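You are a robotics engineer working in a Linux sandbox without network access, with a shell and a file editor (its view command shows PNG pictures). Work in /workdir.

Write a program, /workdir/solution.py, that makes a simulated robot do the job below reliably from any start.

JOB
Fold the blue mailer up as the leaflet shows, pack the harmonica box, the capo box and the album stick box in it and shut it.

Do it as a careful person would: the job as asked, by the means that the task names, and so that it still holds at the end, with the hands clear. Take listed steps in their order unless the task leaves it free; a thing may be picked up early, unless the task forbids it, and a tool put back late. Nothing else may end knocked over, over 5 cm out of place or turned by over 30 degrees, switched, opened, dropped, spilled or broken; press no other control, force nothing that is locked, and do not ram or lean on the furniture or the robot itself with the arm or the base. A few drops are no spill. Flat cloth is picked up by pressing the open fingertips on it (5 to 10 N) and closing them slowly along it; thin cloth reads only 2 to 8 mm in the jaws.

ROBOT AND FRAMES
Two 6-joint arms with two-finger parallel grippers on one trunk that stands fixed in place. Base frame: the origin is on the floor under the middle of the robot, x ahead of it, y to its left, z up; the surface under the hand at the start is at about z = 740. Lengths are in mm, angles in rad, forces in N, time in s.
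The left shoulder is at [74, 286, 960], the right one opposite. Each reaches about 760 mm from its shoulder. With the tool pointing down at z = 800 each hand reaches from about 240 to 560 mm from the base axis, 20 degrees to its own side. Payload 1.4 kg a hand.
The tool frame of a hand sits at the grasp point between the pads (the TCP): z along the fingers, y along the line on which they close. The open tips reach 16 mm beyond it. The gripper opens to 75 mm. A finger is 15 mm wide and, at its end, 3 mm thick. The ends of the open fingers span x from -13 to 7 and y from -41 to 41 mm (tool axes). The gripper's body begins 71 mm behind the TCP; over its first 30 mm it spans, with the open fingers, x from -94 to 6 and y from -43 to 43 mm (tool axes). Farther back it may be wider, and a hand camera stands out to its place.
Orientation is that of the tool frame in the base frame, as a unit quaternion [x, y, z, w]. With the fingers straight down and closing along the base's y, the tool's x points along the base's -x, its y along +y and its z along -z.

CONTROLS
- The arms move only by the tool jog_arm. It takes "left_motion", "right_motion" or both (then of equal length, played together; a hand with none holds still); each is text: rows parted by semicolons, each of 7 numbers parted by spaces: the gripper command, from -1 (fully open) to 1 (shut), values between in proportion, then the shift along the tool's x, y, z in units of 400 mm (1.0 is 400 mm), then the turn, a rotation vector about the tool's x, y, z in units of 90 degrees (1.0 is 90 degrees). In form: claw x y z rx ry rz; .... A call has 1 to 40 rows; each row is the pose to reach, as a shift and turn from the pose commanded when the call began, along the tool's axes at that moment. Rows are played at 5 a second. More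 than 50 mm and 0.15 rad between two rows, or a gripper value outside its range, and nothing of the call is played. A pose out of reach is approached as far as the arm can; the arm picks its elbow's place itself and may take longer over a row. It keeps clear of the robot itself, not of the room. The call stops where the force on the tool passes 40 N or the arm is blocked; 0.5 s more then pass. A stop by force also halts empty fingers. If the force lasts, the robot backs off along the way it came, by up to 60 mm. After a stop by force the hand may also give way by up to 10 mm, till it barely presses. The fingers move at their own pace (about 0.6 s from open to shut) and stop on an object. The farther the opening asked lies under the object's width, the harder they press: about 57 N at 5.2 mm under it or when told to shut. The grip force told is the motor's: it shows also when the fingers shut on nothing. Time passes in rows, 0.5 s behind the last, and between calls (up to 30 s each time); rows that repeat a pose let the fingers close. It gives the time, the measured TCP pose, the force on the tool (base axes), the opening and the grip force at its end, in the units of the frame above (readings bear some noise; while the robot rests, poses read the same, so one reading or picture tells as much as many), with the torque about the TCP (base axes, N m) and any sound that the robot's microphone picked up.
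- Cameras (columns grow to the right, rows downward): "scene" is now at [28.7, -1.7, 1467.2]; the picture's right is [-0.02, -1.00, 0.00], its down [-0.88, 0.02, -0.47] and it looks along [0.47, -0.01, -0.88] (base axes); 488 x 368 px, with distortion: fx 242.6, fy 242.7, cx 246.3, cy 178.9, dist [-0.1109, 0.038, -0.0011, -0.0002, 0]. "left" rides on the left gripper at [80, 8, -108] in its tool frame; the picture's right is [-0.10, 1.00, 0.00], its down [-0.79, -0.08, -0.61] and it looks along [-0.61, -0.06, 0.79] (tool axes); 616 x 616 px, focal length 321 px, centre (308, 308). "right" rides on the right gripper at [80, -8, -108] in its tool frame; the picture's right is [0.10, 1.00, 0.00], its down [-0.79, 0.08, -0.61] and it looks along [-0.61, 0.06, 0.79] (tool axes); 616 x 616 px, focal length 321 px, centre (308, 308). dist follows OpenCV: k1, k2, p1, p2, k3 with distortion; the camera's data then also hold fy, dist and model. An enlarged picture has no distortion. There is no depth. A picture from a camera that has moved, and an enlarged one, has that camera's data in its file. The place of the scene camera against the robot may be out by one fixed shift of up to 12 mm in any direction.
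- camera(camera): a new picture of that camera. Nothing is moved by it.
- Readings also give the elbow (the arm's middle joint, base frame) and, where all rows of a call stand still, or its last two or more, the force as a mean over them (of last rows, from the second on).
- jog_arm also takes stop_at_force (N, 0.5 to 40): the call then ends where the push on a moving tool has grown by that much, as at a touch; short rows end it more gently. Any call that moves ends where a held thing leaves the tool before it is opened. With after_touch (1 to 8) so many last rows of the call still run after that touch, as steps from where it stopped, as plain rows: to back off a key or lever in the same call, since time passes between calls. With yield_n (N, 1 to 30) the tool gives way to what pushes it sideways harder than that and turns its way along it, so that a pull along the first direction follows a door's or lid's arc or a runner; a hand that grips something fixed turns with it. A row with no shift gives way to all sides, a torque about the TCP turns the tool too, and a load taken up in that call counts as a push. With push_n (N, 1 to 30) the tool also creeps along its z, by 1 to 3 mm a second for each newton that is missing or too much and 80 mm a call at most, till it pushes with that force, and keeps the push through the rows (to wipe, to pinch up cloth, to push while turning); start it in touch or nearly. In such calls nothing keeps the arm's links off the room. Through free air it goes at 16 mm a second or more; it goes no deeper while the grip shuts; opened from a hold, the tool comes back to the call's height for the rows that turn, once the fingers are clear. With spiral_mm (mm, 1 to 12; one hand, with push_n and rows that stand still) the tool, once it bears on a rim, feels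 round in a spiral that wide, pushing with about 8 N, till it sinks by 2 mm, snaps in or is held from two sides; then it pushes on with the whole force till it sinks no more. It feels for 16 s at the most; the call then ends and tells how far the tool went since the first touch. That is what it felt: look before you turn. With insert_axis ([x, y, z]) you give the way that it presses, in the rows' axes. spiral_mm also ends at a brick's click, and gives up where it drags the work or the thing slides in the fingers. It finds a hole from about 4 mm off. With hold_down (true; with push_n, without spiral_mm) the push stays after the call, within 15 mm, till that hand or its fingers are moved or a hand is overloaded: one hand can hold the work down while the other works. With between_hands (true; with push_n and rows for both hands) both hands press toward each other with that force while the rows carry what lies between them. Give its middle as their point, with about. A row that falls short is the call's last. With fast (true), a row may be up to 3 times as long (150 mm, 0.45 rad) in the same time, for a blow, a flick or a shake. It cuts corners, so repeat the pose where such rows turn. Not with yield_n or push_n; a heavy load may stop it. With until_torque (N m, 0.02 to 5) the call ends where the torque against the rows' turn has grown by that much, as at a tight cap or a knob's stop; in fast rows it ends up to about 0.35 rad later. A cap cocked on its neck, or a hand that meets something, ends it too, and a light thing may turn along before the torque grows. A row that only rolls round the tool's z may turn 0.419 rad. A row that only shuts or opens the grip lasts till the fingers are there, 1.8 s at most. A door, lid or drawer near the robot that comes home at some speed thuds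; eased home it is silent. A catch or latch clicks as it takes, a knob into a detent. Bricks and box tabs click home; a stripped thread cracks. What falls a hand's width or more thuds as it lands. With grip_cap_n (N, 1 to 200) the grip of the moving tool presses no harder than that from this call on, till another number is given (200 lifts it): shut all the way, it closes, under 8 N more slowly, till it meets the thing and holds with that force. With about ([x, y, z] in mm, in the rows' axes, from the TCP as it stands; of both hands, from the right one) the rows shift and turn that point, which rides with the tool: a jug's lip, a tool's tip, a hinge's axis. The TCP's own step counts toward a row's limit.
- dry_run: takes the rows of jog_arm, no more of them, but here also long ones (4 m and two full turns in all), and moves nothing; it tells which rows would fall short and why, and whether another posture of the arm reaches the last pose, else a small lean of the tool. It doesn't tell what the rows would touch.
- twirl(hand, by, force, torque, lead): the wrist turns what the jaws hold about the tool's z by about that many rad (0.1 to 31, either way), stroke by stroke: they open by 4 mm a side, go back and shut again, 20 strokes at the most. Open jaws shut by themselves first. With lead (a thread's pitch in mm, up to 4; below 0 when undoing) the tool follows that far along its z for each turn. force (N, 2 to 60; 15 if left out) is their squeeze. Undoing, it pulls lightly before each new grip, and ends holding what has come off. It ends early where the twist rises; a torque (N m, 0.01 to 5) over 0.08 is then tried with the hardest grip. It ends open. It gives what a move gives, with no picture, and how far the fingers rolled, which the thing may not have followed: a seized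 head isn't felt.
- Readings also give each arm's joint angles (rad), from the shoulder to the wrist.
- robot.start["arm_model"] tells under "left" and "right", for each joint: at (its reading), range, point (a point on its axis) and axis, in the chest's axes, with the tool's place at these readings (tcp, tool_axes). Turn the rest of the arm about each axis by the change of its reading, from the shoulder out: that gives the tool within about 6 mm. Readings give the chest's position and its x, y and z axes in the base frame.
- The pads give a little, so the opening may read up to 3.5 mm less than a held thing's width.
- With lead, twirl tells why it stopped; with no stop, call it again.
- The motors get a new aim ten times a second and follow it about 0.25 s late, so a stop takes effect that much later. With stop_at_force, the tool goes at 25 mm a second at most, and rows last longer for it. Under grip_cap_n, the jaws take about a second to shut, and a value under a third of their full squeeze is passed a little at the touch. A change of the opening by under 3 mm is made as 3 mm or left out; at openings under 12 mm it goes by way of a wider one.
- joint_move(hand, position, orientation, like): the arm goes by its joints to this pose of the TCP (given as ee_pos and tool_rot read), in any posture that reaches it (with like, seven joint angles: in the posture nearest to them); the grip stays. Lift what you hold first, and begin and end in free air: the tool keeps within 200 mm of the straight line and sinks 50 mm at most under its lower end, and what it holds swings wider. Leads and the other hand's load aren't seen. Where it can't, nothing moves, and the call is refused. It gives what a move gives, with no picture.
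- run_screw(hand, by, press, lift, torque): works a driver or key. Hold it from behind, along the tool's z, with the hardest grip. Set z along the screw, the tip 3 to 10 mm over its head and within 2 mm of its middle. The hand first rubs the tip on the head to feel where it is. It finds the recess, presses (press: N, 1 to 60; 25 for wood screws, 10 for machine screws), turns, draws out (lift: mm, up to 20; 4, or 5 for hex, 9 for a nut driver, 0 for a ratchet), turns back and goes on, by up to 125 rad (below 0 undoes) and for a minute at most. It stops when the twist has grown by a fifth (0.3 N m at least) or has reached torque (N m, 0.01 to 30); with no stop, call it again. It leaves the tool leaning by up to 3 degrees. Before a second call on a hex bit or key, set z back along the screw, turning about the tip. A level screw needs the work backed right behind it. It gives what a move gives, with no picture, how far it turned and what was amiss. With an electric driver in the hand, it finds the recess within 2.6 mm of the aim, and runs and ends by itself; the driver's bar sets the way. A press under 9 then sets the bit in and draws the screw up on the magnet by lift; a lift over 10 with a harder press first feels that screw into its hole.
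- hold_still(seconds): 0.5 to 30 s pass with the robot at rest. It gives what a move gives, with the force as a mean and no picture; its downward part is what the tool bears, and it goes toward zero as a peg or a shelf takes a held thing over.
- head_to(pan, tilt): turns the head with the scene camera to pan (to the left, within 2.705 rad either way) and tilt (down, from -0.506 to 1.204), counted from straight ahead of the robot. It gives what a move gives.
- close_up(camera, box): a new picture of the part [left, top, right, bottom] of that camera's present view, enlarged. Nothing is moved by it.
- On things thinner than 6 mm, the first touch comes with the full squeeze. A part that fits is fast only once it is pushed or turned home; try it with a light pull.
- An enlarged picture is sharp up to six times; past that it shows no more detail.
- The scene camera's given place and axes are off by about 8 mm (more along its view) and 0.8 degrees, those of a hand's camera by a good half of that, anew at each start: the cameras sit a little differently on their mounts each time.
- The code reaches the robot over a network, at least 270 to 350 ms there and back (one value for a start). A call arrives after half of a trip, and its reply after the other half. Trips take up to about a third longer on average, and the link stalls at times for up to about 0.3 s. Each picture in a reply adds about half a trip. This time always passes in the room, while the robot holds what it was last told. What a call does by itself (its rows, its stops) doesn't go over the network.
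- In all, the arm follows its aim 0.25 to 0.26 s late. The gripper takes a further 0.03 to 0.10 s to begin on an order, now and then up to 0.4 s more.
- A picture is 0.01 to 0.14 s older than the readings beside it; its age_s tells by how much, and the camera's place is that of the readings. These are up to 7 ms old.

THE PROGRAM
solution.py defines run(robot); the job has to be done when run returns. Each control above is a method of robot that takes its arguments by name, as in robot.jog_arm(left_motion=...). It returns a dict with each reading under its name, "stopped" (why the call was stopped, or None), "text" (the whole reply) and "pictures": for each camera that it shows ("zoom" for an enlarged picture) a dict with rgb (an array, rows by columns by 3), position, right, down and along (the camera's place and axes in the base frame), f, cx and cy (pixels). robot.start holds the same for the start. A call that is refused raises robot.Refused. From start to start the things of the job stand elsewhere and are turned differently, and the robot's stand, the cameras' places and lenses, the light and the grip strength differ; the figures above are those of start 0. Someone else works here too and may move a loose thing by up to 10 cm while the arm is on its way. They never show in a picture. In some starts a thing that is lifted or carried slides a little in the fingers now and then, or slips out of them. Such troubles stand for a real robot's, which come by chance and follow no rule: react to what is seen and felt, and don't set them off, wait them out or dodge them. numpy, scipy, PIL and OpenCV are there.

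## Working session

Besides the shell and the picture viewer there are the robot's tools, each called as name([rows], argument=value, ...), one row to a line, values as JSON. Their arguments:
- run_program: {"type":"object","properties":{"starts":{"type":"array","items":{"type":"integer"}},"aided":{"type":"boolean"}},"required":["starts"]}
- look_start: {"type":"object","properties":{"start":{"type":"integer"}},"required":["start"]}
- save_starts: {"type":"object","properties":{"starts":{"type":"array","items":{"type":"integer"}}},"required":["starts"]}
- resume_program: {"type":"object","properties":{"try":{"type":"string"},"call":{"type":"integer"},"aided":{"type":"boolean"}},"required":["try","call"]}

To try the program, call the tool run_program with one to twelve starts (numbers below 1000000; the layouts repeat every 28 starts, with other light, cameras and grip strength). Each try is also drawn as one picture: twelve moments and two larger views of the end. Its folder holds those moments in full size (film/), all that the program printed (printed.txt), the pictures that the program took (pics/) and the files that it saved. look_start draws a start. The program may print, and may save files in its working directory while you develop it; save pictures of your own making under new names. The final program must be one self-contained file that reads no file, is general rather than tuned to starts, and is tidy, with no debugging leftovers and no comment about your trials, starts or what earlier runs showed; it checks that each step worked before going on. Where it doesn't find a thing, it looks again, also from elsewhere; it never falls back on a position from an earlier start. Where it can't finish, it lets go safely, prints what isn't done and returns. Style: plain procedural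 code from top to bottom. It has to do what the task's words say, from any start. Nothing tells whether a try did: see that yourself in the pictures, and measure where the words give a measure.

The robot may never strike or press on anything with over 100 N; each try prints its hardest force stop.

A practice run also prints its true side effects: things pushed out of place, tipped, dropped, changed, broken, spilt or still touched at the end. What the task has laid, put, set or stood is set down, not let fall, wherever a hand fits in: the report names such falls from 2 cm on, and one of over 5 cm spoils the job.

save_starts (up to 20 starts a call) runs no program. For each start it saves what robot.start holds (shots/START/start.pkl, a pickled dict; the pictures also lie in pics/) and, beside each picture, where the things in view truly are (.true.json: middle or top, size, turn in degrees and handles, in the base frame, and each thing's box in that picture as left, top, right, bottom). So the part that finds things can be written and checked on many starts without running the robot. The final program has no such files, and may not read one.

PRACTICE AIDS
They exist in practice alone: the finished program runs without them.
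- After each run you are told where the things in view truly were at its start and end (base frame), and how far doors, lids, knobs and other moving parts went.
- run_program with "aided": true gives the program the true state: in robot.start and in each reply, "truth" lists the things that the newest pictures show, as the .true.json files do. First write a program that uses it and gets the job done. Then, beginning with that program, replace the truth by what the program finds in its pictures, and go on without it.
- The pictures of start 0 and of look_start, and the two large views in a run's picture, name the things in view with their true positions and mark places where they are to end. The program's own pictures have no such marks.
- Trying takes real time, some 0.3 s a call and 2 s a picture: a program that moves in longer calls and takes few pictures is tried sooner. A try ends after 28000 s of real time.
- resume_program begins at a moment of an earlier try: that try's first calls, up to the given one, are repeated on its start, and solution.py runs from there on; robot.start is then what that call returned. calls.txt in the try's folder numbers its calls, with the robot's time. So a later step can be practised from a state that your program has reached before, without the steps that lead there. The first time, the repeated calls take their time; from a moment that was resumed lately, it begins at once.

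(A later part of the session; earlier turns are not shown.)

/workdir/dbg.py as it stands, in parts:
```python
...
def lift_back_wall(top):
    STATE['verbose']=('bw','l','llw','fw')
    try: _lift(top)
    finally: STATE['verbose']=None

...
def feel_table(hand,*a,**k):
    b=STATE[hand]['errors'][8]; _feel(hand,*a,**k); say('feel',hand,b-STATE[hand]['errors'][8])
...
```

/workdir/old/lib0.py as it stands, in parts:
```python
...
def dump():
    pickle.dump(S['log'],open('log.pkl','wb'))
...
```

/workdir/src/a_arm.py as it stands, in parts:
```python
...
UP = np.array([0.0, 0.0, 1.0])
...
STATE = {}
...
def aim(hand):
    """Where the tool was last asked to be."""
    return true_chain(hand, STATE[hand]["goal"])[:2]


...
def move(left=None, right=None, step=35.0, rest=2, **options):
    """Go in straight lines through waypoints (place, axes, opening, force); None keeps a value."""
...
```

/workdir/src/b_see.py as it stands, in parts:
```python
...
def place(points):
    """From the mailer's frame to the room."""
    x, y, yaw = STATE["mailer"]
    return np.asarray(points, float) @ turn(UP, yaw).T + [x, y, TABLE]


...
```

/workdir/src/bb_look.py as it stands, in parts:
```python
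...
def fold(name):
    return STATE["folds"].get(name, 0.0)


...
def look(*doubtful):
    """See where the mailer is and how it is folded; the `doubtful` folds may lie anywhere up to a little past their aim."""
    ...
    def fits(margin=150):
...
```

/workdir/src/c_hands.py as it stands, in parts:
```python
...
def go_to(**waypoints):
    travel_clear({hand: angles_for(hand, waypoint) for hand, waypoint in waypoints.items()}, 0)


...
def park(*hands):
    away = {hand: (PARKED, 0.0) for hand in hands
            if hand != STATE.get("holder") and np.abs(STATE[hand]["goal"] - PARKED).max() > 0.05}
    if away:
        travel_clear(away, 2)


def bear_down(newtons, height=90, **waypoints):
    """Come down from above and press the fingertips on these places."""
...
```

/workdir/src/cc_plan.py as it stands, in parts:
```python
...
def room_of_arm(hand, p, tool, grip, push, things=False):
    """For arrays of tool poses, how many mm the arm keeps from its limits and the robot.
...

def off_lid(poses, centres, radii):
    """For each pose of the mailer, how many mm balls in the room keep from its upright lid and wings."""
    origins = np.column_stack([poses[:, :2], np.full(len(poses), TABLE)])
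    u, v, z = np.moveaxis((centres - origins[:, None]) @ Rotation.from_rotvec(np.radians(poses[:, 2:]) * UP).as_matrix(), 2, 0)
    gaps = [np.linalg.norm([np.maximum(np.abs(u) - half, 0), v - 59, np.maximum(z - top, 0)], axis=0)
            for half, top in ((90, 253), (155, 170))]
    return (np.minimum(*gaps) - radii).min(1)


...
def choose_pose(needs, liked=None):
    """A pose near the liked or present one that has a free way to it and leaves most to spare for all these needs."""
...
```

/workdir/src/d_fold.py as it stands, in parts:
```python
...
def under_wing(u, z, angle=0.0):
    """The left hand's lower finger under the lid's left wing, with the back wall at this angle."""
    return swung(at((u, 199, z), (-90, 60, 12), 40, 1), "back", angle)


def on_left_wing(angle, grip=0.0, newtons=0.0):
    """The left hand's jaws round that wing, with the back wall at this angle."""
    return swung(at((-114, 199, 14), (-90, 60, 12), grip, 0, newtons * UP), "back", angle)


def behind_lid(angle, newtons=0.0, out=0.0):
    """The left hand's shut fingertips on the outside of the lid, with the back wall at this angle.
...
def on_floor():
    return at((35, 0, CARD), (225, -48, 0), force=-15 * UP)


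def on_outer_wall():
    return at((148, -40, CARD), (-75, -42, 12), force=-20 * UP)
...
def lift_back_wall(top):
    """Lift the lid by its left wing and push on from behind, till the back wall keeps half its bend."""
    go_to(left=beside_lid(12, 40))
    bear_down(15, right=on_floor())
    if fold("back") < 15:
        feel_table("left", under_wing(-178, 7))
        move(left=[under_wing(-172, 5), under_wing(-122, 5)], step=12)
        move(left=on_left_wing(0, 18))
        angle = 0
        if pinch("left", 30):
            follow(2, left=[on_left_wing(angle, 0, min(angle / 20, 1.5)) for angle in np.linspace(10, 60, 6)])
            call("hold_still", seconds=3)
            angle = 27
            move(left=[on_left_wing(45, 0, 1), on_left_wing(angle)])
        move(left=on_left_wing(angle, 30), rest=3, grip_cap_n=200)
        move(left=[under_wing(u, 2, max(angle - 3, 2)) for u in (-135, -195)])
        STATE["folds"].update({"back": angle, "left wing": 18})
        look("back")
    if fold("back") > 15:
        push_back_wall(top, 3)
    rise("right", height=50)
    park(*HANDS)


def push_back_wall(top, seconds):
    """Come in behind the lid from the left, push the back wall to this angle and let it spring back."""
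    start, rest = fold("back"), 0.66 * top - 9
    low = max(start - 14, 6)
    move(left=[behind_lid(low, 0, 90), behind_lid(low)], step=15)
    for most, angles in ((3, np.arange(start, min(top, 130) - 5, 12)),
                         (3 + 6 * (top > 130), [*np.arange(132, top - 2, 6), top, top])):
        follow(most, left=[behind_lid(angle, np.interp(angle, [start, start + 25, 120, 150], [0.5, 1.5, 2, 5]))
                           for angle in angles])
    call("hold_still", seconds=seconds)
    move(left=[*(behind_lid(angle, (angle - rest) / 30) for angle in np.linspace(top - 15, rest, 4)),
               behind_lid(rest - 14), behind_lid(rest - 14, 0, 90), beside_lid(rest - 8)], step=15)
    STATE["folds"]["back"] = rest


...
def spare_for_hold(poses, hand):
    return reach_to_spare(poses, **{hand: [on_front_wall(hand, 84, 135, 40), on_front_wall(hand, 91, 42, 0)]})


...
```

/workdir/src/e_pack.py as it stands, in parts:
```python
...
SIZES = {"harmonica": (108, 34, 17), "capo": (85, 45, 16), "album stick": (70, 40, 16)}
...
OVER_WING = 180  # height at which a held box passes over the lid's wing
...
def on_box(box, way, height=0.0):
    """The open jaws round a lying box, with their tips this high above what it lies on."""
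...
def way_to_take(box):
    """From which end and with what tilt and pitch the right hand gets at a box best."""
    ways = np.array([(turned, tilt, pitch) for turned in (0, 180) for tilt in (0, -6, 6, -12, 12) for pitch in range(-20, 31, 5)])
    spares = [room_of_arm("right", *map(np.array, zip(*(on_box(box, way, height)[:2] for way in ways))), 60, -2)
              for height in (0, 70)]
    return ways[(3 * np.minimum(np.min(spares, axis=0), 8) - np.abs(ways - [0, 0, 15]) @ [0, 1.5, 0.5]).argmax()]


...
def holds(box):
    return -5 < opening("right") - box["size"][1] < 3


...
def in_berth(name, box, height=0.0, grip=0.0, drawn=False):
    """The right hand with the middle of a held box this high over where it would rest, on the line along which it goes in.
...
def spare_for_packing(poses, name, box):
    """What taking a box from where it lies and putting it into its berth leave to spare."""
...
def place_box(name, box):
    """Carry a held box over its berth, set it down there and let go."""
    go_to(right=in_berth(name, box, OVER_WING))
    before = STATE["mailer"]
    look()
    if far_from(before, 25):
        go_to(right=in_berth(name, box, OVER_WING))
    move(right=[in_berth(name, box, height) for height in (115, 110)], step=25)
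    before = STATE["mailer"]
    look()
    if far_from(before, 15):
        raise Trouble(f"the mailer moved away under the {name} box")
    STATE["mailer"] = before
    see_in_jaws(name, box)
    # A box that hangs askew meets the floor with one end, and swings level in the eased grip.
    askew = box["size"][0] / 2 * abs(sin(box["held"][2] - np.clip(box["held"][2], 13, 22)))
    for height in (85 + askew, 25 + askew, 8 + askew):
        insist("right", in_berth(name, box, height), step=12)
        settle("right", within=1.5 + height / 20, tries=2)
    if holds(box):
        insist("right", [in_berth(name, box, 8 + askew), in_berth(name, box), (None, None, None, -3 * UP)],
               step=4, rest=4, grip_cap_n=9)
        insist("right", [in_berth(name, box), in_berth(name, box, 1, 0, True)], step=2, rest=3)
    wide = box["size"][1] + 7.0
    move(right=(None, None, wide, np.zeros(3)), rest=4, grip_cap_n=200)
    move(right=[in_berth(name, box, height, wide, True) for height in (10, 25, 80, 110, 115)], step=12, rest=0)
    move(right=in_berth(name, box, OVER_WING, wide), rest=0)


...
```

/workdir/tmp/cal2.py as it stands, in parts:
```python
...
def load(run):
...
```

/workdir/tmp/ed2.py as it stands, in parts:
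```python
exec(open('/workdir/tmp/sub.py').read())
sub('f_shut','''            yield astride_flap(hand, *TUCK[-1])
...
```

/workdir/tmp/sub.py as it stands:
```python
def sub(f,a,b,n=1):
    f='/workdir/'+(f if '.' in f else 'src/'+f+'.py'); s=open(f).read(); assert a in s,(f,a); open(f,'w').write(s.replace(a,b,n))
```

```bash
cd /workdir && cat > tmp/bw2.py <<'E'
import sys,pickle,numpy as np,cv2,glob,re
src=''.join(open(f).read() for f in sorted(glob.glob('/workdir/src/*.py'))); exec(src)
np.set_printoptions(precision=0,suppress=True,linewidth=200)
for s,a in ((178,160),(137,245),(115,183),(175,190)):
    log,views=pickle.load(open(f'/workdir/runs/077_start{s}/log.pkl','rb'))
    print(s)
    for n,name,arms,truth,m,F in log:
        if a-1<=n<=a+3 and name not in('camera','close_up'):
            if s==178 and n==a-1: print(type(truth), list(truth)[:30] if isinstance(truth,dict) else truth[:2])
            print(n,name,truth if not isinstance(truth,dict) else {k:np.round(v,0) for k,v in truth.items() if k in('bw','llw','l','pose','mailer')},np.round(m),F)
E
python3 tmp/bw2.py | cut -c1-400 | head -40; sed -n 1,80p dbg.py | cut -c1-200
```

```text
178
<class 'list'> [{'name': 'blue mailer', 'centre': [358.0, 243.0, 741.0], 'size': [206.0, 118.0, 3.0], 'yaw': -71.0, 'tilt': 0, 'foot_top_z': [740.0, 743.0]}, {'name': 'harmonica box', 'centre': [407.0, -192.0, 756.0], 'size': [108.0, 34.0, 17.0], 'yaw': -64.0, 'tilt': 0, 'foot_top_z': [748.0, 765.0]}]
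159 jog_arm [{'name': 'blue mailer', 'centre': [358.0, 243.0, 741.0], 'size': [206.0, 118.0, 3.0], 'yaw': -71.0, 'tilt': 0, 'foot_top_z': [740.0, 743.0]}, {'name': 'harmonica box', 'centre': [407.0, -192.0, 756.0], 'size': [108.0, 34.0, 17.0], 'yaw': -64.0, 'tilt': 0, 'foot_top_z': [748.0, 765.0]}, {'name': 'blue mailer inside', 'top': [362.0, 245.0, 743.0], 'size': [162.0, 91.0], 'yaw': -71.0}, {
161 jog_arm [{'name': 'blue mailer', 'centre': [365.0, 243.0, 741.0], 'size': [206.0, 118.0, 3.0], 'yaw': -76.0, 'tilt': 0, 'foot_top_z': [740.0, 743.0]}, {'name': 'harmonica box', 'centre': [407.0, -192.0, 756.0], 'size': [108.0, 34.0, 17.0], 'yaw': -64.0, 'tilt': 0, 'foot_top_z': [748.0, 765.0]}, {'name': 'blue mailer inside', 'top': [369.0, 244.0, 743.0], 'size': [162.0, 91.0], 'yaw': -76.0}, {
162 jog_arm [{'name': 'blue mailer', 'centre': [368.0, 243.0, 741.0], 'size': [206.0, 118.0, 3.0], 'yaw': -78.0, 'tilt': 0, 'foot_top_z': [740.0, 743.0]}, {'name': 'harmonica box', 'centre': [407.0, -192.0, 756.0], 'size': [108.0, 34.0, 17.0], 'yaw': -64.0, 'tilt': 0, 'foot_top_z': [748.0, 765.0]}, {'name': 'blue mailer inside', 'top': [372.0, 243.0, 743.0], 'size': [162.0, 91.0], 'yaw': -78.0}, {
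163 jog_arm [{'name': 'blue mailer', 'centre': [368.0, 243.0, 741.0], 'size': [206.0, 118.0, 3.0], 'yaw': -78.0, 'tilt': 0, 'foot_top_z': [740.0, 743.0]}, {'name': 'harmonica box', 'centre': [407.0, -192.0, 756.0], 'size': [108.0, 34.0, 17.0], 'yaw': -64.0, 'tilt': 0, 'foot_top_z': [748.0, 765.0]}, {'name': 'blue mailer inside', 'top': [372.0, 243.0, 743.0], 'size': [162.0, 91.0], 'yaw': -78.0}, {
137
244 jog_arm [{'name': 'blue mailer', 'centre': [347.0, 266.0, 741.0], 'size': [206.0, 118.0, 3.0], 'yaw': -62.0, 'tilt': 0, 'foot_top_z': [740.0, 743.0]}, {'name': 'harmonica box', 'centre': [272.0, -109.0, 756.0], 'size': [108.0, 34.0, 17.0], 'yaw': 64.0, 'tilt': 0, 'foot_top_z': [748.0, 765.0]}, {'name': 'blue mailer inside', 'top': [351.0, 268.0, 743.0], 'size': [162.0, 91.0], 'yaw': -62.0}, {'
246 jog_arm [{'name': 'blue mailer', 'centre': [353.0, 266.0, 741.0], 'size': [206.0, 118.0, 3.0], 'yaw': -66.0, 'tilt': 0, 'foot_top_z': [740.0, 743.0]}, {'name': 'harmonica box', 'centre': [272.0, -109.0, 756.0], 'size': [108.0, 34.0, 17.0], 'yaw': 64.0, 'tilt': 0, 'foot_top_z': [748.0, 765.0]}, {'name': 'blue mailer inside', 'top': [356.0, 268.0, 743.0], 'size': [162.0, 91.0], 'yaw': -66.0}, {'
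247 jog_arm [{'name': 'blue mailer', 'centre': [356.0, 265.0, 741.0], 'size': [206.0, 118.0, 3.0], 'yaw': -67.0, 'tilt': 0, 'foot_top_z': [740.0, 743.0]}, {'name': 'harmonica box', 'centre': [272.0, -109.0, 756.0], 'size': [108.0, 34.0, 17.0], 'yaw': 64.0, 'tilt': 0, 'foot_top_z': [748.0, 765.0]}, {'name': 'blue mailer inside', 'top': [360.0, 267.0, 743.0], 'size': [162.0, 91.0], 'yaw': -67.0}, {'
248 jog_arm [{'name': 'blue mailer', 'centre': [356.0, 265.0, 741.0], 'size': [206.0, 118.0, 3.0], 'yaw': -68.0, 'tilt': 0, 'foot_top_z': [740.0, 743.0]}, {'name': 'harmonica box', 'centre': [272.0, -109.0, 756.0], 'size': [108.0, 34.0, 17.0], 'yaw': 64.0, 'tilt': 0, 'foot_top_z': [748.0, 765.0]}, {'name': 'blue mailer inside', 'top': [360.0, 267.0, 743.0], 'size': [162.0, 91.0], 'yaw': -68.0}, {'
115
182 jog_arm [{'name': 'blue mailer', 'centre': [350.0, 229.0, 741.0], 'size': [206.0, 118.0, 3.0], 'yaw': -68.0, 'tilt': 0, 'foot_top_z': [740.0, 743.0]}, {'name': 'harmonica box', 'centre': [395.0, -142.0, 756.0], 'size': [108.0, 34.0, 17.0], 'yaw': -33.0, 'tilt': 0, 'foot_top_z': [748.0, 765.0]}, {'name': 'blue mailer inside', 'top': [354.0, 231.0, 743.0], 'size': [162.0, 91.0], 'yaw': -68.0}, {
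184 jog_arm [{'name': 'blue mailer', 'centre': [352.0, 229.0, 741.0], 'size': [206.0, 118.0, 3.0], 'yaw': -70.0, 'tilt': 0, 'foot_top_z': [740.0, 743.0]}, {'name': 'harmonica box', 'centre': [395.0, -142.0, 756.0], 'size': [108.0, 34.0, 17.0], 'yaw': -33.0, 'tilt': 0, 'foot_top_z': [748.0, 765.0]}, {'name': 'blue mailer inside', 'top': [356.0, 230.0, 743.0], 'size': [162.0, 91.0], 'yaw': -70.0}, {
185 jog_arm [{'name': 'blue mailer', 'centre': [354.0, 229.0, 741.0], 'size': [206.0, 118.0, 3.0], 'yaw': -71.0, 'tilt': 0, 'foot_top_z': [740.0, 743.0]}, {'name': 'harmonica box', 'centre': [395.0, -142.0, 756.0], 'size': [108.0, 34.0, 17.0], 'yaw': -33.0, 'tilt': 0, 'foot_top_z': [748.0, 765.0]}, {'name': 'blue mailer inside', 'top': [357.0, 230.0, 743.0], 'size': [162.0, 91.0], 'yaw': -71.0}, {
186 jog_arm [{'name': 'blue mailer', 'centre': [354.0, 229.0, 741.0], 'size': [206.0, 118.0, 3.0], 'yaw': -71.0, 'tilt': 0, 'foot_top_z': [740.0, 743.0]}, {'name': 'harmonica box', 'centre': [395.0, -142.0, 756.0], 'size': [108.0, 34.0, 17.0], 'yaw': -33.0, 'tilt': 0, 'foot_top_z': [748.0, 765.0]}, {'name': 'blue mailer inside', 'top': [358.0, 230.0, 743.0], 'size': [162.0, 91.0], 'yaw': -71.0}, {
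175
189 jog_arm [{'name': 'blue mailer', 'centre': [456.0, 139.0, 741.0], 'size': [206.0, 118.0, 3.0], 'yaw': -70.0, 'tilt': 0, 'foot_top_z': [740.0, 743.0]}, {'name': 'harmonica box', 'centre': [520.0, -323.0, 756.0], 'size': [108.0, 34.0, 17.0], 'yaw': -154.0, 'tilt': 0, 'foot_top_z': [748.0, 765.0]}, {'name': 'blue mailer inside', 'top': [460.0, 140.0, 743.0], 'size': [162.0, 91.0], 'yaw': -70.0}, 
191 jog_arm [{'name': 'blue mailer', 'centre': [457.0, 138.0, 741.0], 'size': [206.0, 118.0, 3.0], 'yaw': -71.0, 'tilt': 0, 'foot_top_z': [740.0, 743.0]}, {'name': 'harmonica box', 'centre': [520.0, -323.0, 756.0], 'size': [108.0, 34.0, 17.0], 'yaw': -154.0, 'tilt': 0, 'foot_top_z': [748.0, 765.0]}, {'name': 'blue mailer inside', 'top': [461.0, 140.0, 743.0], 'size': [162.0, 91.0], 'yaw': -71.0}, 
192 jog_arm [{'name': 'blue mailer', 'centre': [458.0, 138.0, 741.0], 'size': [206.0, 118.0, 3.0], 'yaw': -72.0, 'tilt': 0, 'foot_top_z': [740.0, 743.0]}, {'name': 'harmonica box', 'centre': [520.0, -323.0, 756.0], 'size': [108.0, 34.0, 17.0], 'yaw': -154.0, 'tilt': 0, 'foot_top_z': [748.0, 765.0]}, {'name': 'blue mailer inside', 'top': [462.0, 140.0, 743.0], 'size': [162.0, 91.0], 'yaw': -72.0}, 
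193 jog_arm [{'name': 'blue mailer', 'centre': [460.0, 138.0, 741.0], 'size': [206.0, 118.0, 3.0], 'yaw': -72.0, 'tilt': 0, 'foot_top_z': [740.0, 743.0]}, {'name': 'harmonica box', 'centre': [520.0, -323.0, 756.0], 'size': [108.0, 34.0, 17.0], 'yaw': -154.0, 'tilt': 0, 'foot_top_z': [748.0, 765.0]}, {'name': 'blue mailer inside', 'top': [463.0, 139.0, 743.0], 'size': [162.0, 91.0], 'yaw': -72.0}, 


# ======== practice only
import pickle, base64, zlib, traceback, time
np.set_printoptions(precision=1, suppress=True, linewidth=220)
DBG = {'n': 0, 'out': [], 'truth': {}, 'log': [], 'views': []}
_call = call
def say(*a):
    DBG['out'].append(f"[{DBG['n']}] " + ' '.join(('%.1f' % x if isinstance(x, (float, np.floating)) else str(x)) for x in a))
def call(name, **kw):
    r = _call(name, **kw); DBG['n'] += 1
    if r.get('truth'): DBG['truth'] = {t['name']: t for t in r['truth']}
    for l in r['text'].split('\n'):
        if not l.startswith(('left_', 'right_', 'chest', 'head', 'clock', 'taken', 'left joints', 'right joints','stops so far')) and name not in ('close_up', 'camera'): say('  >>', l[:200])
    if r.get('stopped'): say('  >> STOP', r['stopped'])
    DBG['log'].append((DBG['n'], name, {h: (joints(h), STATE[h]['sent'], STATE[h]['goal'], opening(h)) for h in HANDS if h in STATE}, r.get('truth'), np.array(STATE.get('mailer',0)), {h: np.array(STAT
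    return r
_scene_view, _hand_view = scene_view, hand_view
def keep(v):
    ok, b = cv2.imencode('.png', v['rgb'])
    DBG['views'].append(dict({k: x for k, x in v.items() if k != 'rgb'}, png=b, n=DBG['n'], truth=dict(DBG['truth']), mailer=np.array(STATE.get('mailer', 0)), folds=dict(STATE.get('folds', {})), arms=
    return v
def scene_view(points): return keep(_scene_view(points))
_solve = solve
def solve(hand, p, tool, q=None, margin=0.04):
    r = _solve(hand, p, tool, q, margin)
    if q is not None: STATE['miss'] = max(STATE.get('miss', 0), r[1])
    return r
def hand_view(hand): return keep(_hand_view(hand))
def local(p):
    x, y, yaw = STATE['mailer']; return (np.asarray(p, float) - [x, y, TABLE]) @ turn(UP, yaw)
def true_mailer():
    T = DBG['truth']
    if 'blue mailer' not in T: return None
    b = T['blue mailer']; m = np.array([b['centre'][0], b['centre'][1], b['yaw']])
    if 'true0' not in STATE: STATE['true0'] = (m, np.array(STATE['mailer']))
    t0, m0 = STATE['true0']
    d = turn(UP, m0[2] - t0[2])[:2, :2] @ (m[:2] - t0[:2])
    return np.r_[m0[:2] + d, m0[2] + m[2] - t0[2]]
def ang(only=None):
    T = DBG['truth']; s = ' '.join(f"{k}={t['now']:.0f}" for k, t in sorted((''.join(w[0] for w in n[12:].split()), t) for n, t in T.items() if 'now' in t) if abs(t['now']) > 0.5 and (only is None or 
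    m = true_mailer()
    if m is not None:
        b = T['blue mailer']; d = np.r_[local([m[0], m[1], 0])[:2], m[2] - STATE['mailer'][2]]
        if np.abs(d).max() > 1.4 or b['tilt']: s += f" | off {d.round().astype(int)} tilt {b['tilt']} z{b['centre'][2]:.0f}"
    return s
def tip(h):
    p, R = pose(h); return local(p + R @ TIP)
def rp(h, *tag):
    p, R = pose(h); pa, Ra = aim(h); r = STATE['reading']
    F = np.array(r.get(h + '_mean force', r[h + '_ft_force'])) @ turn(UP, STATE['mailer'][2])
    m = STATE.pop('miss', 0)
    say(*tag, h[0], 'tip', tip(h), 'err', local(p + R @ TIP) - local(pa + Ra @ TIP), 'F', F.round().astype(int), f"op {opening(h):.0f}", ('MISS %.0f' % m) if m > 1 else '', '|', ang())
def mark(name):
    st = {k: v for k, v in STATE.items() if k not in ('robot', 'reading')}
    st['scene'] = {k: v for k, v in st['scene'].items() if k != 'rgb'}
    st['behind'] = {k: v for k, v in st['behind'].items() if k != 'rgb'}
    pickle.dump((DBG['n'], st), open(f'mark_{name}.pkl', 'wb')); say('MARK', name)
def snap(u=0, v=0, z=30, r=130):
    return scene_view(place([[u + a * r, v + b * r * .7, z] for a in (-1, 1) for b in (-1, 1)]))
def run(robot):
    try:
        if RESUME:
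            DBG['n'], st = pickle.loads(zlib.decompress(base64.b64decode(RESUME)))
            STATE.clear(); STATE.update(st); STATE.update(robot=robot, reading=robot.start)
            for h in HANDS: STATE[h].setdefault('usual',np.array([STATE[h]['play'],STATE[h]['bias']])); STATE[h].setdefault('presses with',TIP)
            STATE.setdefault('gaze',GAZES[0]); STATE.setdefault('scene size',STATE.get('scene_size'))
            if not isinstance(STATE['behind'],dict): STATE['behind']=dict(STATE['scene'],blue=STATE['behind'])
            call('hold_still', seconds=0.5)
        else:
            begin(robot)
        experiment()
    except BaseException:
        say(traceback.format_exc()); print(traceback.format_exc()[-600:])
    finally:
        open('out.txt', 'w').write('\n'.join(DBG['out']) + '\n')
        pickle.dump((DBG['log'], DBG['views']), open('log.pkl', 'wb'))
def ftip(h,f):
    p,R=pose(h); return local(p+R@(TIP+[0,f*(opening(h)/2+1),0]))
def upd():
```

```bash
cd /workdir && cat build.py && sed -n 80,140p dbg.py | cut -c1-180 && cat src/bb_look.py | sed -n 1,120p
```

```text
import sys,glob,pickle,zlib,base64
src=''.join(open(f).read() for f in sorted(glob.glob('/workdir/src/*.py')))
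if len(sys.argv)>1 and sys.argv[1]!='final':
    res='None'
    if len(sys.argv)>2:
        d=sorted(glob.glob(f'/workdir/runs/{sys.argv[2]}*'),key=len)[0]
        b=open(f'{d}/mark_{sys.argv[3]}.pkl','rb').read()
        res=repr(base64.b64encode(zlib.compress(b)).decode()); print('try',d.split('/')[-1],'call',pickle.loads(b)[0])
    src+=open('/workdir/dbg.py').read()+f'RESUME={res}\n'+open(sys.argv[1]).read()
open('/workdir/solution.py','w').write(src)
compile(src,'solution.py','exec')
def upd():
    m=true_mailer()
    if m is not None: STATE['mailer']=m
def now(n): return DBG['truth'].get('blue mailer '+n,{}).get('now',-99)
_rise=rise
def rise(*hands,**k):
    if STATE.get('verbose'):
        for h in hands: rp(h,'before rise')
    _rise(*hands,**k)

_lack=lack
def lack(h):
    l=_lack(h)
    if STATE.get('verbose'):
        say('   ',h[0],'tip',tip(h).round().astype(int),'lack',(l@turn(UP,STATE['mailer'][2])).round().astype(int),'ff',STATE[h]['force']@turn(UP,STATE['mailer'][2]),'op %.0f'%open
    return l
FN={'front wall':'front','back wall':'back','lid':'lid','tuck flap':'flap'}
for _s in ('left','right'):
    FN.update({f'{_s} front ear':f'{_s} front ear',f'{_s} back ear':f'{_s} back ear',f'{_s} outer wall':f'{_s} outer',f'{_s} wall top':f'{_s} top',f'{_s} inner wall':f'{_s} inner',
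_call2=call
def call(name,**kw):
    r=_call2(name,**kw)
    for t in r.get('truth') or []:
        if 'now' in t and t['name'][12:] in FN: STATE.setdefault('seen',{})[FN[t['name'][12:]]]=t['now']
    return r
def upd():
    m=true_mailer()
    if m is not None: STATE['mailer']=m
    STATE['folds']=dict(STATE.get('seen',{}))
def need(ok,what):
    if not ok: raise Trouble(what)
def ang(only=None):
    T = DBG['truth']; s = ' '.join(f"{k}={t['now']:.0f}" for k, t in sorted((''.join(w[0] for w in n[12:].split()), t) for n, t in T.items() if 'now' in t) if (abs(t['now']) > 2.5 
    m = true_mailer()
    if m is not None:
        b = T['blue mailer']; d = np.r_[local([m[0], m[1], 0])[:2], m[2] - STATE['mailer'][2]]
        if np.abs(d).max() > 1.9 or b['tilt']: s += f" | off {d.round().astype(int)} tilt {b['tilt']}"
    return s

_look,_fit=look,fit_mailer
def short(n): return ''.join(w[0] for w in n.split()) if ' ' in n else n
def fit_mailer(view,ranges,slack):
    q=_fit(view,ranges,slack); m=true_mailer(); seen=STATE.get('seen',{})
    DBG['views'][-1].update(ranges=ranges,fit=(np.array(STATE['mailer']),dict(STATE['folds']),q),seen=dict(seen),true=m,joints2={h:joints(h) for h in HANDS})
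    M=STATE['mailer']
    say('look q=%.1f (%.0f,%.0f,%.0f)'%(q,M[0],M[1],M[2]+90),'err',(M-m) if m is not None else '?',' '.join('%s=%.0f%+.0f'%(short(k),seen.get(k,0),fold(k)-seen.get(k,0)) for k in r
    return q
def traced(name,marks=False):
    f=globals()[name]
    def g(*a,**k):
        if marks: mark(f"{name}_{DBG['n']}")
        say('==',name,*[x for x in a if not callable(x) and not isinstance(x,dict) and np.size(x)<4],'t=%.0f'%STATE['reading']['clock'])
        r=f(*a,**k); m=STATE.pop('miss',0)
        say('  end',name,fold('lid') if name=='see_lid' else '',r if isinstance(r,(bool,float,list,np.floating,np.bool_)) else '','MISS %.0f'%m if m>2 else '',ang()); return r
    globals()[name]=g
for _n in ('slide_flat','loosen','lift_back_wall','raise_back_wall','carry_by_side','raise_front_wall','take_hold','fold_ear','right_back_wall','raise_side','roll_side','carry','fo
    if _n in globals(): traced(_n)

def boxes():
    out=[]
    for n in SIZES:


# ---------------------------------------------------------------- seeing how far the mailer is folded

def cut_edges(name):
    """For each edge of a panel's outline, whether it is cut and not a crease."""
    outline = np.array(PANELS[name][3], float)
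    cut = np.ones(len(outline), bool)
    for other, (parent, crease, out, _) in PANELS.items():
        if parent is not None and name in (parent, other):
            on = np.abs((outline - crease) @ out) < 2.8
            cut &= ~(on & np.roll(on, -1))
    return cut


CUT = {name: cut_edges(name) for name in PANELS}
FACES = {name: np.array([[(u, v, h) for u, v in panel[3]] for h in (-CARD / 2, CARD / 2)]) for name, panel in PANELS.items()}


def fold(name):
    return STATE["folds"].get(name, 0.0)


def tucked_in(name):
    """Whether a panel has gone inside others."""
    if name.endswith("ear"):
        return fold(name.split()[0] + " top") > 80
    return (name.endswith("wing") or name == "flap") and fold("lid") > 80


def corners():
    """The corners of all panels in the mailer's frame."""
    return np.vstack([folded(name, FACES[name][0], STATE["folds"]) for name in PANELS])


def fixed_point(pixels):
    return np.round(np.clip(pixels - 0.5, -2000, 2000) * 16).astype(np.int32)


def paint(view):
    """How blue the picture would be with the mailer at its pose and folds."""
    drawn = []
    for name in PANELS:
        if not tucked_in(name):
            faces = place(folded(name, FACES[name], STATE["folds"]))
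            far = np.linalg.norm(faces.mean(1) - view["at"], axis=1)
            drawn.append((far[0] + 500 * (faces[..., 2].max() < TABLE + 8), name, faces, far.argmin()))
    image = np.zeros(view["rgb"].shape[:2], np.uint8)
    for _, name, faces, near in sorted(drawn, key=lambda entry: -entry[0]):
        pixels = fixed_point(project(view, faces.reshape(-1, 3))).reshape(2, -1, 2)
        for k, cut in enumerate(CUT[name]):
            quad = pixels[[0, 0, 1, 1], np.array([k, k + 1, k + 1, k]) % len(CUT[name])]
            cv2.fillConvexPoly(image, quad, 30 if cut else 255, cv2.LINE_AA, 4)
        cv2.fillConvexPoly(image, pixels[near], 255, cv2.LINE_AA, 4)
    return image.astype(np.float32) / 255


def arm_balls(hand, q, grip):
    """Centres and radii of balls that cover an arm from its shoulder to the fingertips."""
    p, tool, points, directions = true_chain(hand, q)
    wrist, half = p + tool @ WRIST, grip / 2
    rods = [(points[1], points[2], 50), (points[2], points[3], 58), (points[3], wrist, 40),
            (wrist, wrist - SIDE_OF[hand] * 70 * directions[4], 40), (wrist, p + tool @ [-44, 0, -100], 36)]
    parts = [([0, 0, -128], [80, 0, -128], 10), ([92, -8, -125], [92, 8, -125], 23)]
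    for s in (-1, 1):
        tip = [1, s * (half + 1), 12]
        parts += [(tip, [0, s * (half + 14), -62], 9), (tip, [-70, s * (half + 12), -62], 9),
                  ([-22, s * (half + 8), -36], [-30, s * (half + 10), -62], 18), ([-6, s * 38, -79], [-84, s * 38, -79], 22)]
    rods += [(p + tool @ a, p + tool @ b, radius) for a, b, radius in parts]
    balls = np.array([(*(a + (b - a) * share), radius) for a, b, radius in rods
                      for share in np.linspace(0, 1, 2 + int(1.5 * np.linalg.norm(b - a) / radius))])
    return balls[:, :3], balls[:, 3]


def clear_of_arms(view):
    """1 where the picture shows no arm, else 0."""
    mask = np.ones(view["rgb"].shape[:2], np.float32)
    for hand in HANDS:
        centres, radii = arm_balls(hand, joints(hand), opening(hand))
        depths = (centres - view["at"]) @ view["axes"][:, 2]
        for pixel, radius, depth in zip(fixed_point(project(view, centres)), radii, depths):
            if depth > 40:
                cv2.circle(mask, pixel.tolist(), int(16 * (radius + 7) * view["f"] / depth), 0, -1, shift=4)
    return mask


def card_in(view):
    """How much like the blue card each pixel of a scene picture is, and where that can be trusted."""
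    size, (low, high) = view["rgb"].shape[1::-1], STATE["tones"]
    rays = np.dstack([*np.meshgrid(*((np.arange(n) + 0.5 - view[c]) / view["f"] for n, c in zip(size, ("cx", "cy")))),
                      np.ones(size[::-1])])
    pixels = project(STATE["behind"], view["at"] + 700 * rays.reshape(-1, 3) @ view["axes"].T).reshape(*size[::-1], 2)
    behind = cv2.remap(STATE["behind"]["blue"], pixels.astype(np.float32) - 0.5, None, cv2.INTER_LINEAR, borderValue=1)
    low = np.maximum(low, behind + 0.03)
    likeness = np.clip((blueness(view["rgb"]) - low) / np.maximum(high - low, 0.05), 0, 1)
    # Next to bright wood, shaded card looks smaller than it is; the red alone tells how they mix at an edge.
    red, window = cv2.GaussianBlur(view["rgb"][..., 0].astype(np.float32), (0, 0), 0.8), np.ones((5, 5))
    least, most = (part(likeness.astype(np.float32), window) for part in (cv2.erode, cv2.dilate))
    share = (cv2.dilate(red, window) - red + 2) / (cv2.morphologyEx(red, cv2.MORPH_GRADIENT, window) + 4)
    trusted = (clear_of_arms(view) * (high - low > 0.06)).astype(np.float32)
    trusted[hull_mask(view, [(x, y, PLATE_TOP) for x in (0, PLATE_FRONT + 6) for y in (-500, 500)])] = 0
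    if STATE.get("packing"):
        trusted[hull_mask(view, place([(u, v, z) for u in (-88, 88) for v in (-40, 55) for z in (12, 24)]))] = 0
    return least + (most - least) * share, trusted


def fit_mailer(view, ranges, slack):
    """Fit the pose and the folds named in `ranges` to a picture; gives the mismatch in mm along the outline.

    Each range is (lowest, highest) angle to be tried; `slack` is how many mm the pose may be off.
    """
    seen, weight = card_in(view)
    scale = view["f"] / np.linalg.norm(place([0, 0, 0]) - view["at"])
    expected = np.r_[STATE["mailer"], [fold(name) for name in ranges]]
    limits = np.reshape(list(ranges.values()), (-1, 2))
    spread = np.r_[slack, slack, slack / 2, (limits[:, 1] - limits[:, 0]) / 2]

    def gaps(values, blur):
        STATE["mailer"] = values[:3]
        STATE["folds"].update(zip(ranges, values[3:]))
```

```bash
cd /workdir && sed -n 120,197p src/bb_look.py
```

```text
        STATE["folds"].update(zip(ranges, values[3:]))
        picture = cv2.GaussianBlur((paint(view) - seen) * weight, (0, 0), blur * scale)[::2, ::2].ravel() / scale
        return np.r_[picture, (values - expected) / spread]

    def refine(values, blurs):
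        for blur in blurs:
            steps = np.diag(np.r_[0.7, 0.7, 0.4, np.ones(len(ranges))])
            slopes = np.array([(gaps(values + d, blur) - gaps(values - d, blur)) / (2 * d.sum()) for d in steps])
            values = values - np.clip(np.linalg.solve(slopes @ slopes.T, slopes @ gaps(values, blur)), -spread, spread)
            values[3:] = np.clip(values[3:], limits[:, 0] - 6, limits[:, 1] + 6)
        return values

    def scan(values, blur):
        for k, (low, high) in enumerate(ranges.values(), 3):
            trials = np.tile(values, (2 + int((high - low) / 3), 1))
            trials[:, k] = np.linspace(low, high, len(trials))
            values = min([values, *trials], key=lambda trial: (gaps(trial, blur) ** 2).sum())
        return values

    values = refine(scan(expected, 3), (max(slack / 3, 3), max(slack / 5, 2.5), 2))
    gaps(refine(scan(values, 1.5), (1.5, 1, 1)), 1)
    model = paint(view)
    rim = cv2.morphologyEx(model, cv2.MORPH_GRADIENT, np.ones((3, 3))) * weight
    wrong = cv2.erode((np.abs(model - seen) > 0.6) * weight, np.ones((3, 3)))
    return 2 * wrong.sum() / (rim.sum() + 1) / scale


def search_mailer(view):
    """Set the mailer's pose to where its shape best covers the blue, within 13 cm and 30 degrees."""
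    seen, weight = card_in(view)
    evidence, start = (2 * seen - 1) * weight, STATE["mailer"]
    for reach, step, twist in ((120, 30, 12), (20, 10, 5)):
        def cover(pose):
            STATE["mailer"] = pose
            return (paint(view) * evidence).sum()

        shifts = np.arange(-reach, reach + 1, step)
        start = max((start + (x, y, twist * k) for x in shifts for y in shifts for k in range(-2, 3)), key=cover)
    STATE["mailer"] = start


def loose(name):
    """Whether a fold has been begun and may still move."""
    if name in ("front", "back"):
        return fold(name) > 5 and min(fold(side + " top") for side in HANDS) < 80
    if name.split()[-1] in ("outer", "top", "inner"):
        return fold(name) > 5 and fold(name.split()[0] + " top") < 80
    return fold(name) < 80 if name == "lid" else fold(name) > 5 and not tucked_in(name)


def view_of_mailer(margin):
    points = place(corners())
    return scene_view(np.vstack([points + (x * margin, y * margin, 0) for x in (-1, 1) for y in (-1, 1)]))


def look(*doubtful):
    """See where the mailer is and how it is folded; the `doubtful` folds may lie anywhere up to a little past their aim."""
    walls = {"back": 22, "front": 16, "lid": 7}
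    plays = {name: walls.get(name, 6) for name in PANELS if loose(name)}
    ranges = {name: (fold(name) - play, fold(name) + play) for name, play in plays.items()}
    ranges.update({name: (-5, fold(name) + 25) for name in doubtful})
    before = STATE["mailer"], dict(STATE["folds"])

    def fits(margin=150):
        STATE["mailer"], STATE["folds"] = before[0], dict(before[1])
        view = view_of_mailer(margin)
        if margin > 50:
            search_mailer(view)
        if fit_mailer(view, ranges, 12) < 2.5:
            STATE["folds"].update({name: before[1][name] for name in plays if name not in (*walls, *doubtful)})
            return True
        STATE["mailer"], STATE["folds"] = before[0], dict(before[1])
        return False

    if not fits(35):
        park(*(hand for hand in HANDS if not STATE[hand]["force"].any()))
        if not looking_round(fits):
            raise Trouble("the mailer is not seen as it should be")
```

```bash
cd /workdir && python3 - <<'E'
exec(open('/workdir/tmp/sub.py').read())
sub('bb_look','''def look(*doubtful):
    """See where the mailer is and how it is folded; the `doubtful` folds may lie anywhere up to a little past their aim."""
''','''def look(*doubtful, glance=False):
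    """See where the mailer is and how it is folded; the `doubtful` folds may lie anywhere up to a little past their aim.

    If it is not made out, the free arms go out of the way and the head looks round, unless this is only a glance.
    """
''')
sub('bb_look','''    if not fits(35):
        park(''','''    if not fits(35) and not glance:
        park(''')
sub('d_fold','''(-90, 60, 12), 40, 1), "back", angle)''','''(-90, 60, 12), 54, 1), "back", angle)''')
sub('d_fold','''force=-15 * UP)


def on_outer_wall''','''force=-18 * UP)


def on_outer_wall''')
sub('d_fold','''    bear_down(15, right=on_floor())
    if fold("back") < 15:
        feel_table("left", under_wing(-178, 7))
        move(left=[under_wing(-172, 5), under_wing(-122, 5)], step=12)
        move(left=on_left_wing(0, 18))
        angle = 0
''','''    bear_down(18, right=on_floor())
    look("back", glance=True)
    if fold("back") < 19:
        angle = fold("back") * (fold("back") > 5)
        feel_table("left", under_wing(-178, 7))
        move(left=[under_wing(u, 5, angle) for u in (-172, -122)], step=12)
        move(left=on_left_wing(angle, 18))
''')
sub('d_fold','''min(angle / 20, 1.5)) for angle in np.linspace(10, 60, 6)])''','''min(angle / 20, 1.5)) for angle in np.linspace(angle + 10, 60, 6)])''')
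sub('d_fold','''        look("back")
    if fold("back") > 15:''','''        look("back")
    if fold("back") > 15:''')
sub('d_fold','''    move(left=[behind_lid(low, 0, 90), behind_lid(low)], step=15)
''','''    move(left=[behind_lid(low, 0, 90), behind_lid(low)], step=15)
    look(glance=True)
''')
sub('cc_plan','''def off_lid(poses, centres, radii):
    """For each pose of the mailer, how many mm balls in the room keep from its upright lid and wings."""''','''def off_mailer(poses, centres, radii):
    """For each pose of the mailer, how many mm balls in the room keep from its upright lid, its wings and its walls."""''')
sub('cc_plan','''    gaps = [np.linalg.norm([np.maximum(np.abs(u) - half, 0), v - 59, np.maximum(z - top, 0)], axis=0)
            for half, top in ((90, 253), (155, 170))]
    return (np.minimum(*gaps) - radii).min(1)''','''    gaps = [np.linalg.norm([np.maximum(np.abs(u) - half, 0), v - np.clip(v, front, 59), np.maximum(z - top, 0)], axis=0)
            for half, front, top in ((90, 59, 253), (155, 59, 170), (104, -60, 76))]
    return (np.min(gaps, axis=0) - radii).min(1)''')
sub('e_pack','''    go_to(right=in_berth(name, box, OVER_WING))
    before = STATE["mailer"]
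    look()
''','''    go_to(right=in_berth(name, box, OVER_WING))
    if not holds(box):
        return
    before = STATE["mailer"]
    look()
''')
E
grep -n off_lid src/*.py; sed -i 's/off_lid/off_mailer/g' src/*.py; sed -n '/^def lift_back_wall/,/^def spare_for_back/p' src/d_fold.py; sed -n '/^def hold_with/,/^def [a-z_]*(/p;/^def let_hold_go/,/^def [a-z_]*(/p' src/*.py | head -90
```

```text
src/e_pack.py:166:        spares.append(off_lid(poses, centres[:, -3:], radii[-3:] - 4))
src/e_pack.py:169:        spares.append(off_lid(poses, *hand_balls("right", p[None], tool[None], grip)[1:]) - 8)
def lift_back_wall(top):
    """Lift the lid by its left wing and push on from behind, till the back wall keeps half its bend."""
    go_to(left=beside_lid(12, 40))
    bear_down(18, right=on_floor())
    look("back", glance=True)
    if fold("back") < 19:
        angle = fold("back") * (fold("back") > 5)
        feel_table("left", under_wing(-178, 7))
        move(left=[under_wing(u, 5, angle) for u in (-172, -122)], step=12)
        move(left=on_left_wing(angle, 18))
        if pinch("left", 30):
            follow(2, left=[on_left_wing(angle, 0, min(angle / 20, 1.5)) for angle in np.linspace(angle + 10, 60, 6)])
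            call("hold_still", seconds=3)
            angle = 27
            move(left=[on_left_wing(45, 0, 1), on_left_wing(angle)])
        move(left=on_left_wing(angle, 30), rest=3, grip_cap_n=200)
        move(left=[under_wing(u, 2, max(angle - 3, 2)) for u in (-135, -195)])
        STATE["folds"].update({"back": angle, "left wing": 18})
        look("back")
    if fold("back") > 15:
        push_back_wall(top, 3)
    rise("right", height=50)
    park(*HANDS)


def push_back_wall(top, seconds):
    """Come in behind the lid from the left, push the back wall to this angle and let it spring back."""
    start, rest = fold("back"), 0.66 * top - 9
    low = max(start - 14, 6)
    move(left=[behind_lid(low, 0, 90), behind_lid(low)], step=15)
    look(glance=True)
    for most, angles in ((3, np.arange(start, min(top, 130) - 5, 12)),
                         (3 + 6 * (top > 130), [*np.arange(132, top - 2, 6), top, top])):
        follow(most, left=[behind_lid(angle, np.interp(angle, [start, start + 25, 120, 150], [0.5, 1.5, 2, 5]))
                           for angle in angles])
    call("hold_still", seconds=seconds)
    move(left=[*(behind_lid(angle, (angle - rest) / 30) for angle in np.linspace(top - 15, rest, 4)),
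               behind_lid(rest - 14), behind_lid(rest - 14, 0, 90), beside_lid(rest - 8)], step=15)
    STATE["folds"]["back"] = rest


def spare_for_back_wall(poses):
def let_hold_go():
    hand = STATE.pop("holder", None)
    if hand:
        move(**{hand: (None, None, None, np.zeros(3))}, rest=0)
        move(**{hand: (None, None, 36.0)}, rest=3)
        move(**{hand: [on_front_wall(hand, 88, 105, 36), on_front_wall(hand, 80, 140, 36)]}, rest=0)
        park(hand)


def hold_with(hand, need, liked=None):
def hold_with(hand, need, liked=None):
    """Have a hand hold the mailer, at a place that has the room needed for the next step.

    Where the hand can't get at it, the other one brings it over first.
    """
    if STATE.get("holder") != hand:
        own, others = (spare_for_hold(STATE["mailer"][None], either)[0] for either in (hand, other(hand)))
        if own < min(others, 0):
            hold_with(other(hand), lambda poses: spare_for_hold(poses, hand))
        let_hold_go()
        take_hold(hand)
        look()
    goal = choose_pose([need, lambda poses: spare_for_hold(poses, hand)], liked)[0]
    if (goal != STATE["mailer"]).any():
        carry(hand, goal)
        press_down(hand)
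        look()


# ---------------------------------------------------------------- ears and sides

def on_ear(hand, end, angle, radius=46, newtons=0.0, lift=0):
```

```bash
cd /workdir && cat > tmp/fb.py <<'E'
import sys,pickle,numpy as np,cv2,glob
src=''.join(open(f).read() for f in sorted(glob.glob('/workdir/src/*.py'))); exec(src)
np.set_printoptions(precision=0,suppress=True,linewidth=200)
n,st=pickle.load(open(f'/workdir/runs/077_start190/mark_lside.pkl','rb')); STATE.update(st)
for M in ((360,97,-115.),(430,150,-90.)):
  STATE['mailer']=np.array(M)
  for name,uv,h in (('album stick',(189,-31),-16),('album stick',(135,-31),70),('harmonica',(170,-20),10),('harmonica',(240,0),40),('capo',(175,-50),0),('capo',(175,30),0),('capo',(50,-100),0)):
    box={'middle':place([*uv,15]),'heading':h+STATE['mailer'][2],'size':SIZES[name]}
    need=lambda poses: spare_for_packing(poses,name,box)
    g=choose_pose([need,lambda p: spare_for_hold(p,'right')])
    w=way_to_take(box)
    arm=min(room_of_arm('right',*[np.array([x]) for x in on_box(box,w,hh)[:2]],60,-2)[0] for hh in (0,70))
    print(M,name,box['middle'],'way',w,'arm %.0f'%arm,'now %.0f'%need(STATE['mailer'][None])[0],'->',g[0],'%.0f'%g[1])
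E
python3 tmp/fb.py
```

```text
(360, 97, -115.0) album stick [252. -61. 755.] way [  0   0 -10] arm 10 now -18 -> [ 410.  140. -115.] 8
(360, 97, -115.0) album stick [275. -12. 755.] way [ 0  0 25] arm 12 now -11 -> [ 390.  125. -115.] 9
(360, 97, -115.0) harmonica [270. -49. 755.] way [ 0  0 15] arm 20 now 17 -> [ 360.   97. -115.] 14
(360, 97, -115.0) harmonica [ 259. -121.  755.] way [180   0  15] arm 9 now -2 -> [ 360.   95. -110.] 11
(360, 97, -115.0) capo [241. -40. 755.] way [  0   0 -15] arm 10 now -27 -> [ 430.   20. -125.] 6
(360, 97, -115.0) capo [313. -74. 755.] way [ 0  0 15] arm 50 now -19 -> [ 420.   35. -125.] 8
(360, 97, -115.0) capo [248.  94. 755.] way [ 0  0 -5] arm 11 now -10 -> [ 380.   65. -120.] 9
(430, 150, -90.0) album stick [399. -39. 755.] way [ 0  0 15] arm 108 now -20 -> [ 340.  200. -110.] 8
(430, 150, -90.0) album stick [399.  15. 755.] way [180   0  15] arm 70 now -20 -> [ 340.  200. -110.] 8
(430, 150, -90.0) harmonica [410. -20. 755.] way [ 0  0 15] arm 82 now -4 -> [440. 140. -85.] 11
(430, 150, -90.0) harmonica [430. -90. 755.] way [ 0  0 15] arm 23 now 6 -> [430. 150. -90.] 6
(430, 150, -90.0) capo [380. -25. 755.] way [ 0  0 15] arm 102 now -70 -> [ 430.   65. -105.] -12
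(430, 150, -90.0) capo [460. -25. 755.] way [ 0  0 15] arm 47 now -70 -> [ 340.  110. -110.] 6
(430, 150, -90.0) capo [330. 100. 755.] way [ 0  0 15] arm 61 now -70 -> [ 430.   20. -130.] 8
```

```bash
cd /workdir && cat > tmp/mkmark.py <<'E'
import sys,pickle,numpy as np
run,n,name=sys.argv[1],int(sys.argv[2]),sys.argv[3]
log,views=pickle.load(open(f'/workdir/runs/{run}/log.pkl','rb'))
_,st=pickle.load(open(f'/workdir/runs/{run}/mark_{sys.argv[4]}.pkl','rb'))
e=[x for x in log if x[0]==n][0]
for h in ('left','right'):
    q,s,g,o=e[2][h]; st[h]['sent']=s; st[h]['goal']=g
v=[v for v in views if v['n']<=n and 'fit' in v][-1]
st['mailer'],st['folds']=v['fit'][:2]
print(st['mailer'],st['folds'],st['left'].keys())
pickle.dump((n,st),open(f'/workdir/runs/{run}/mark_{name}.pkl','wb'))
E
python3 tmp/mkmark.py 077_start178 132 lift cal; python3 tmp/mkmark.py 077_start178 237 retry cal
cat > e2.py <<'E'
def experiment():
    for top in (92,98):
        lift_back_wall(top); look('back')
        if fold('back')>42: break
    print('done',fold('back'))
E
python3 build.py e2.py 077_start178 lift
```

```text
[338.63767077 230.57405565 -69.63402411] {'lid': np.float64(0.6604431465246895), 'left inner': np.float64(17.633203012792144), 'front': np.float64(11.153206028790763), 'left wing': np.float64(11.696139984750154), 'right inner': np.float64(10.87409690008803)} dict_keys(['at', 'range', 'point', 'axis', 'tcp', 'tool', 'errors', 'usual', 'play', 'bias', 'way', 'grip', 'force', 'lags', 'presses with', 'goal', 'sent', 'camera'])
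[360.64095555 231.24300298 -66.90210094] {'lid': np.float64(7.012860261887202), 'left inner': np.float64(23.585675110203006), 'front': np.float64(34.60365949144796), 'left wing': np.float64(42.489419012374476), 'right inner': np.float64(18.66690224686576), 'back': np.float64(-5.467027984112426)} dict_keys(['at', 'range', 'point', 'axis', 'tcp', 'tool', 'errors', 'usual', 'play', 'bias', 'way', 'grip', 'force', 'lags', 'presses with', 'goal', 'sent', 'camera'])
try 077_start178 call 132
```

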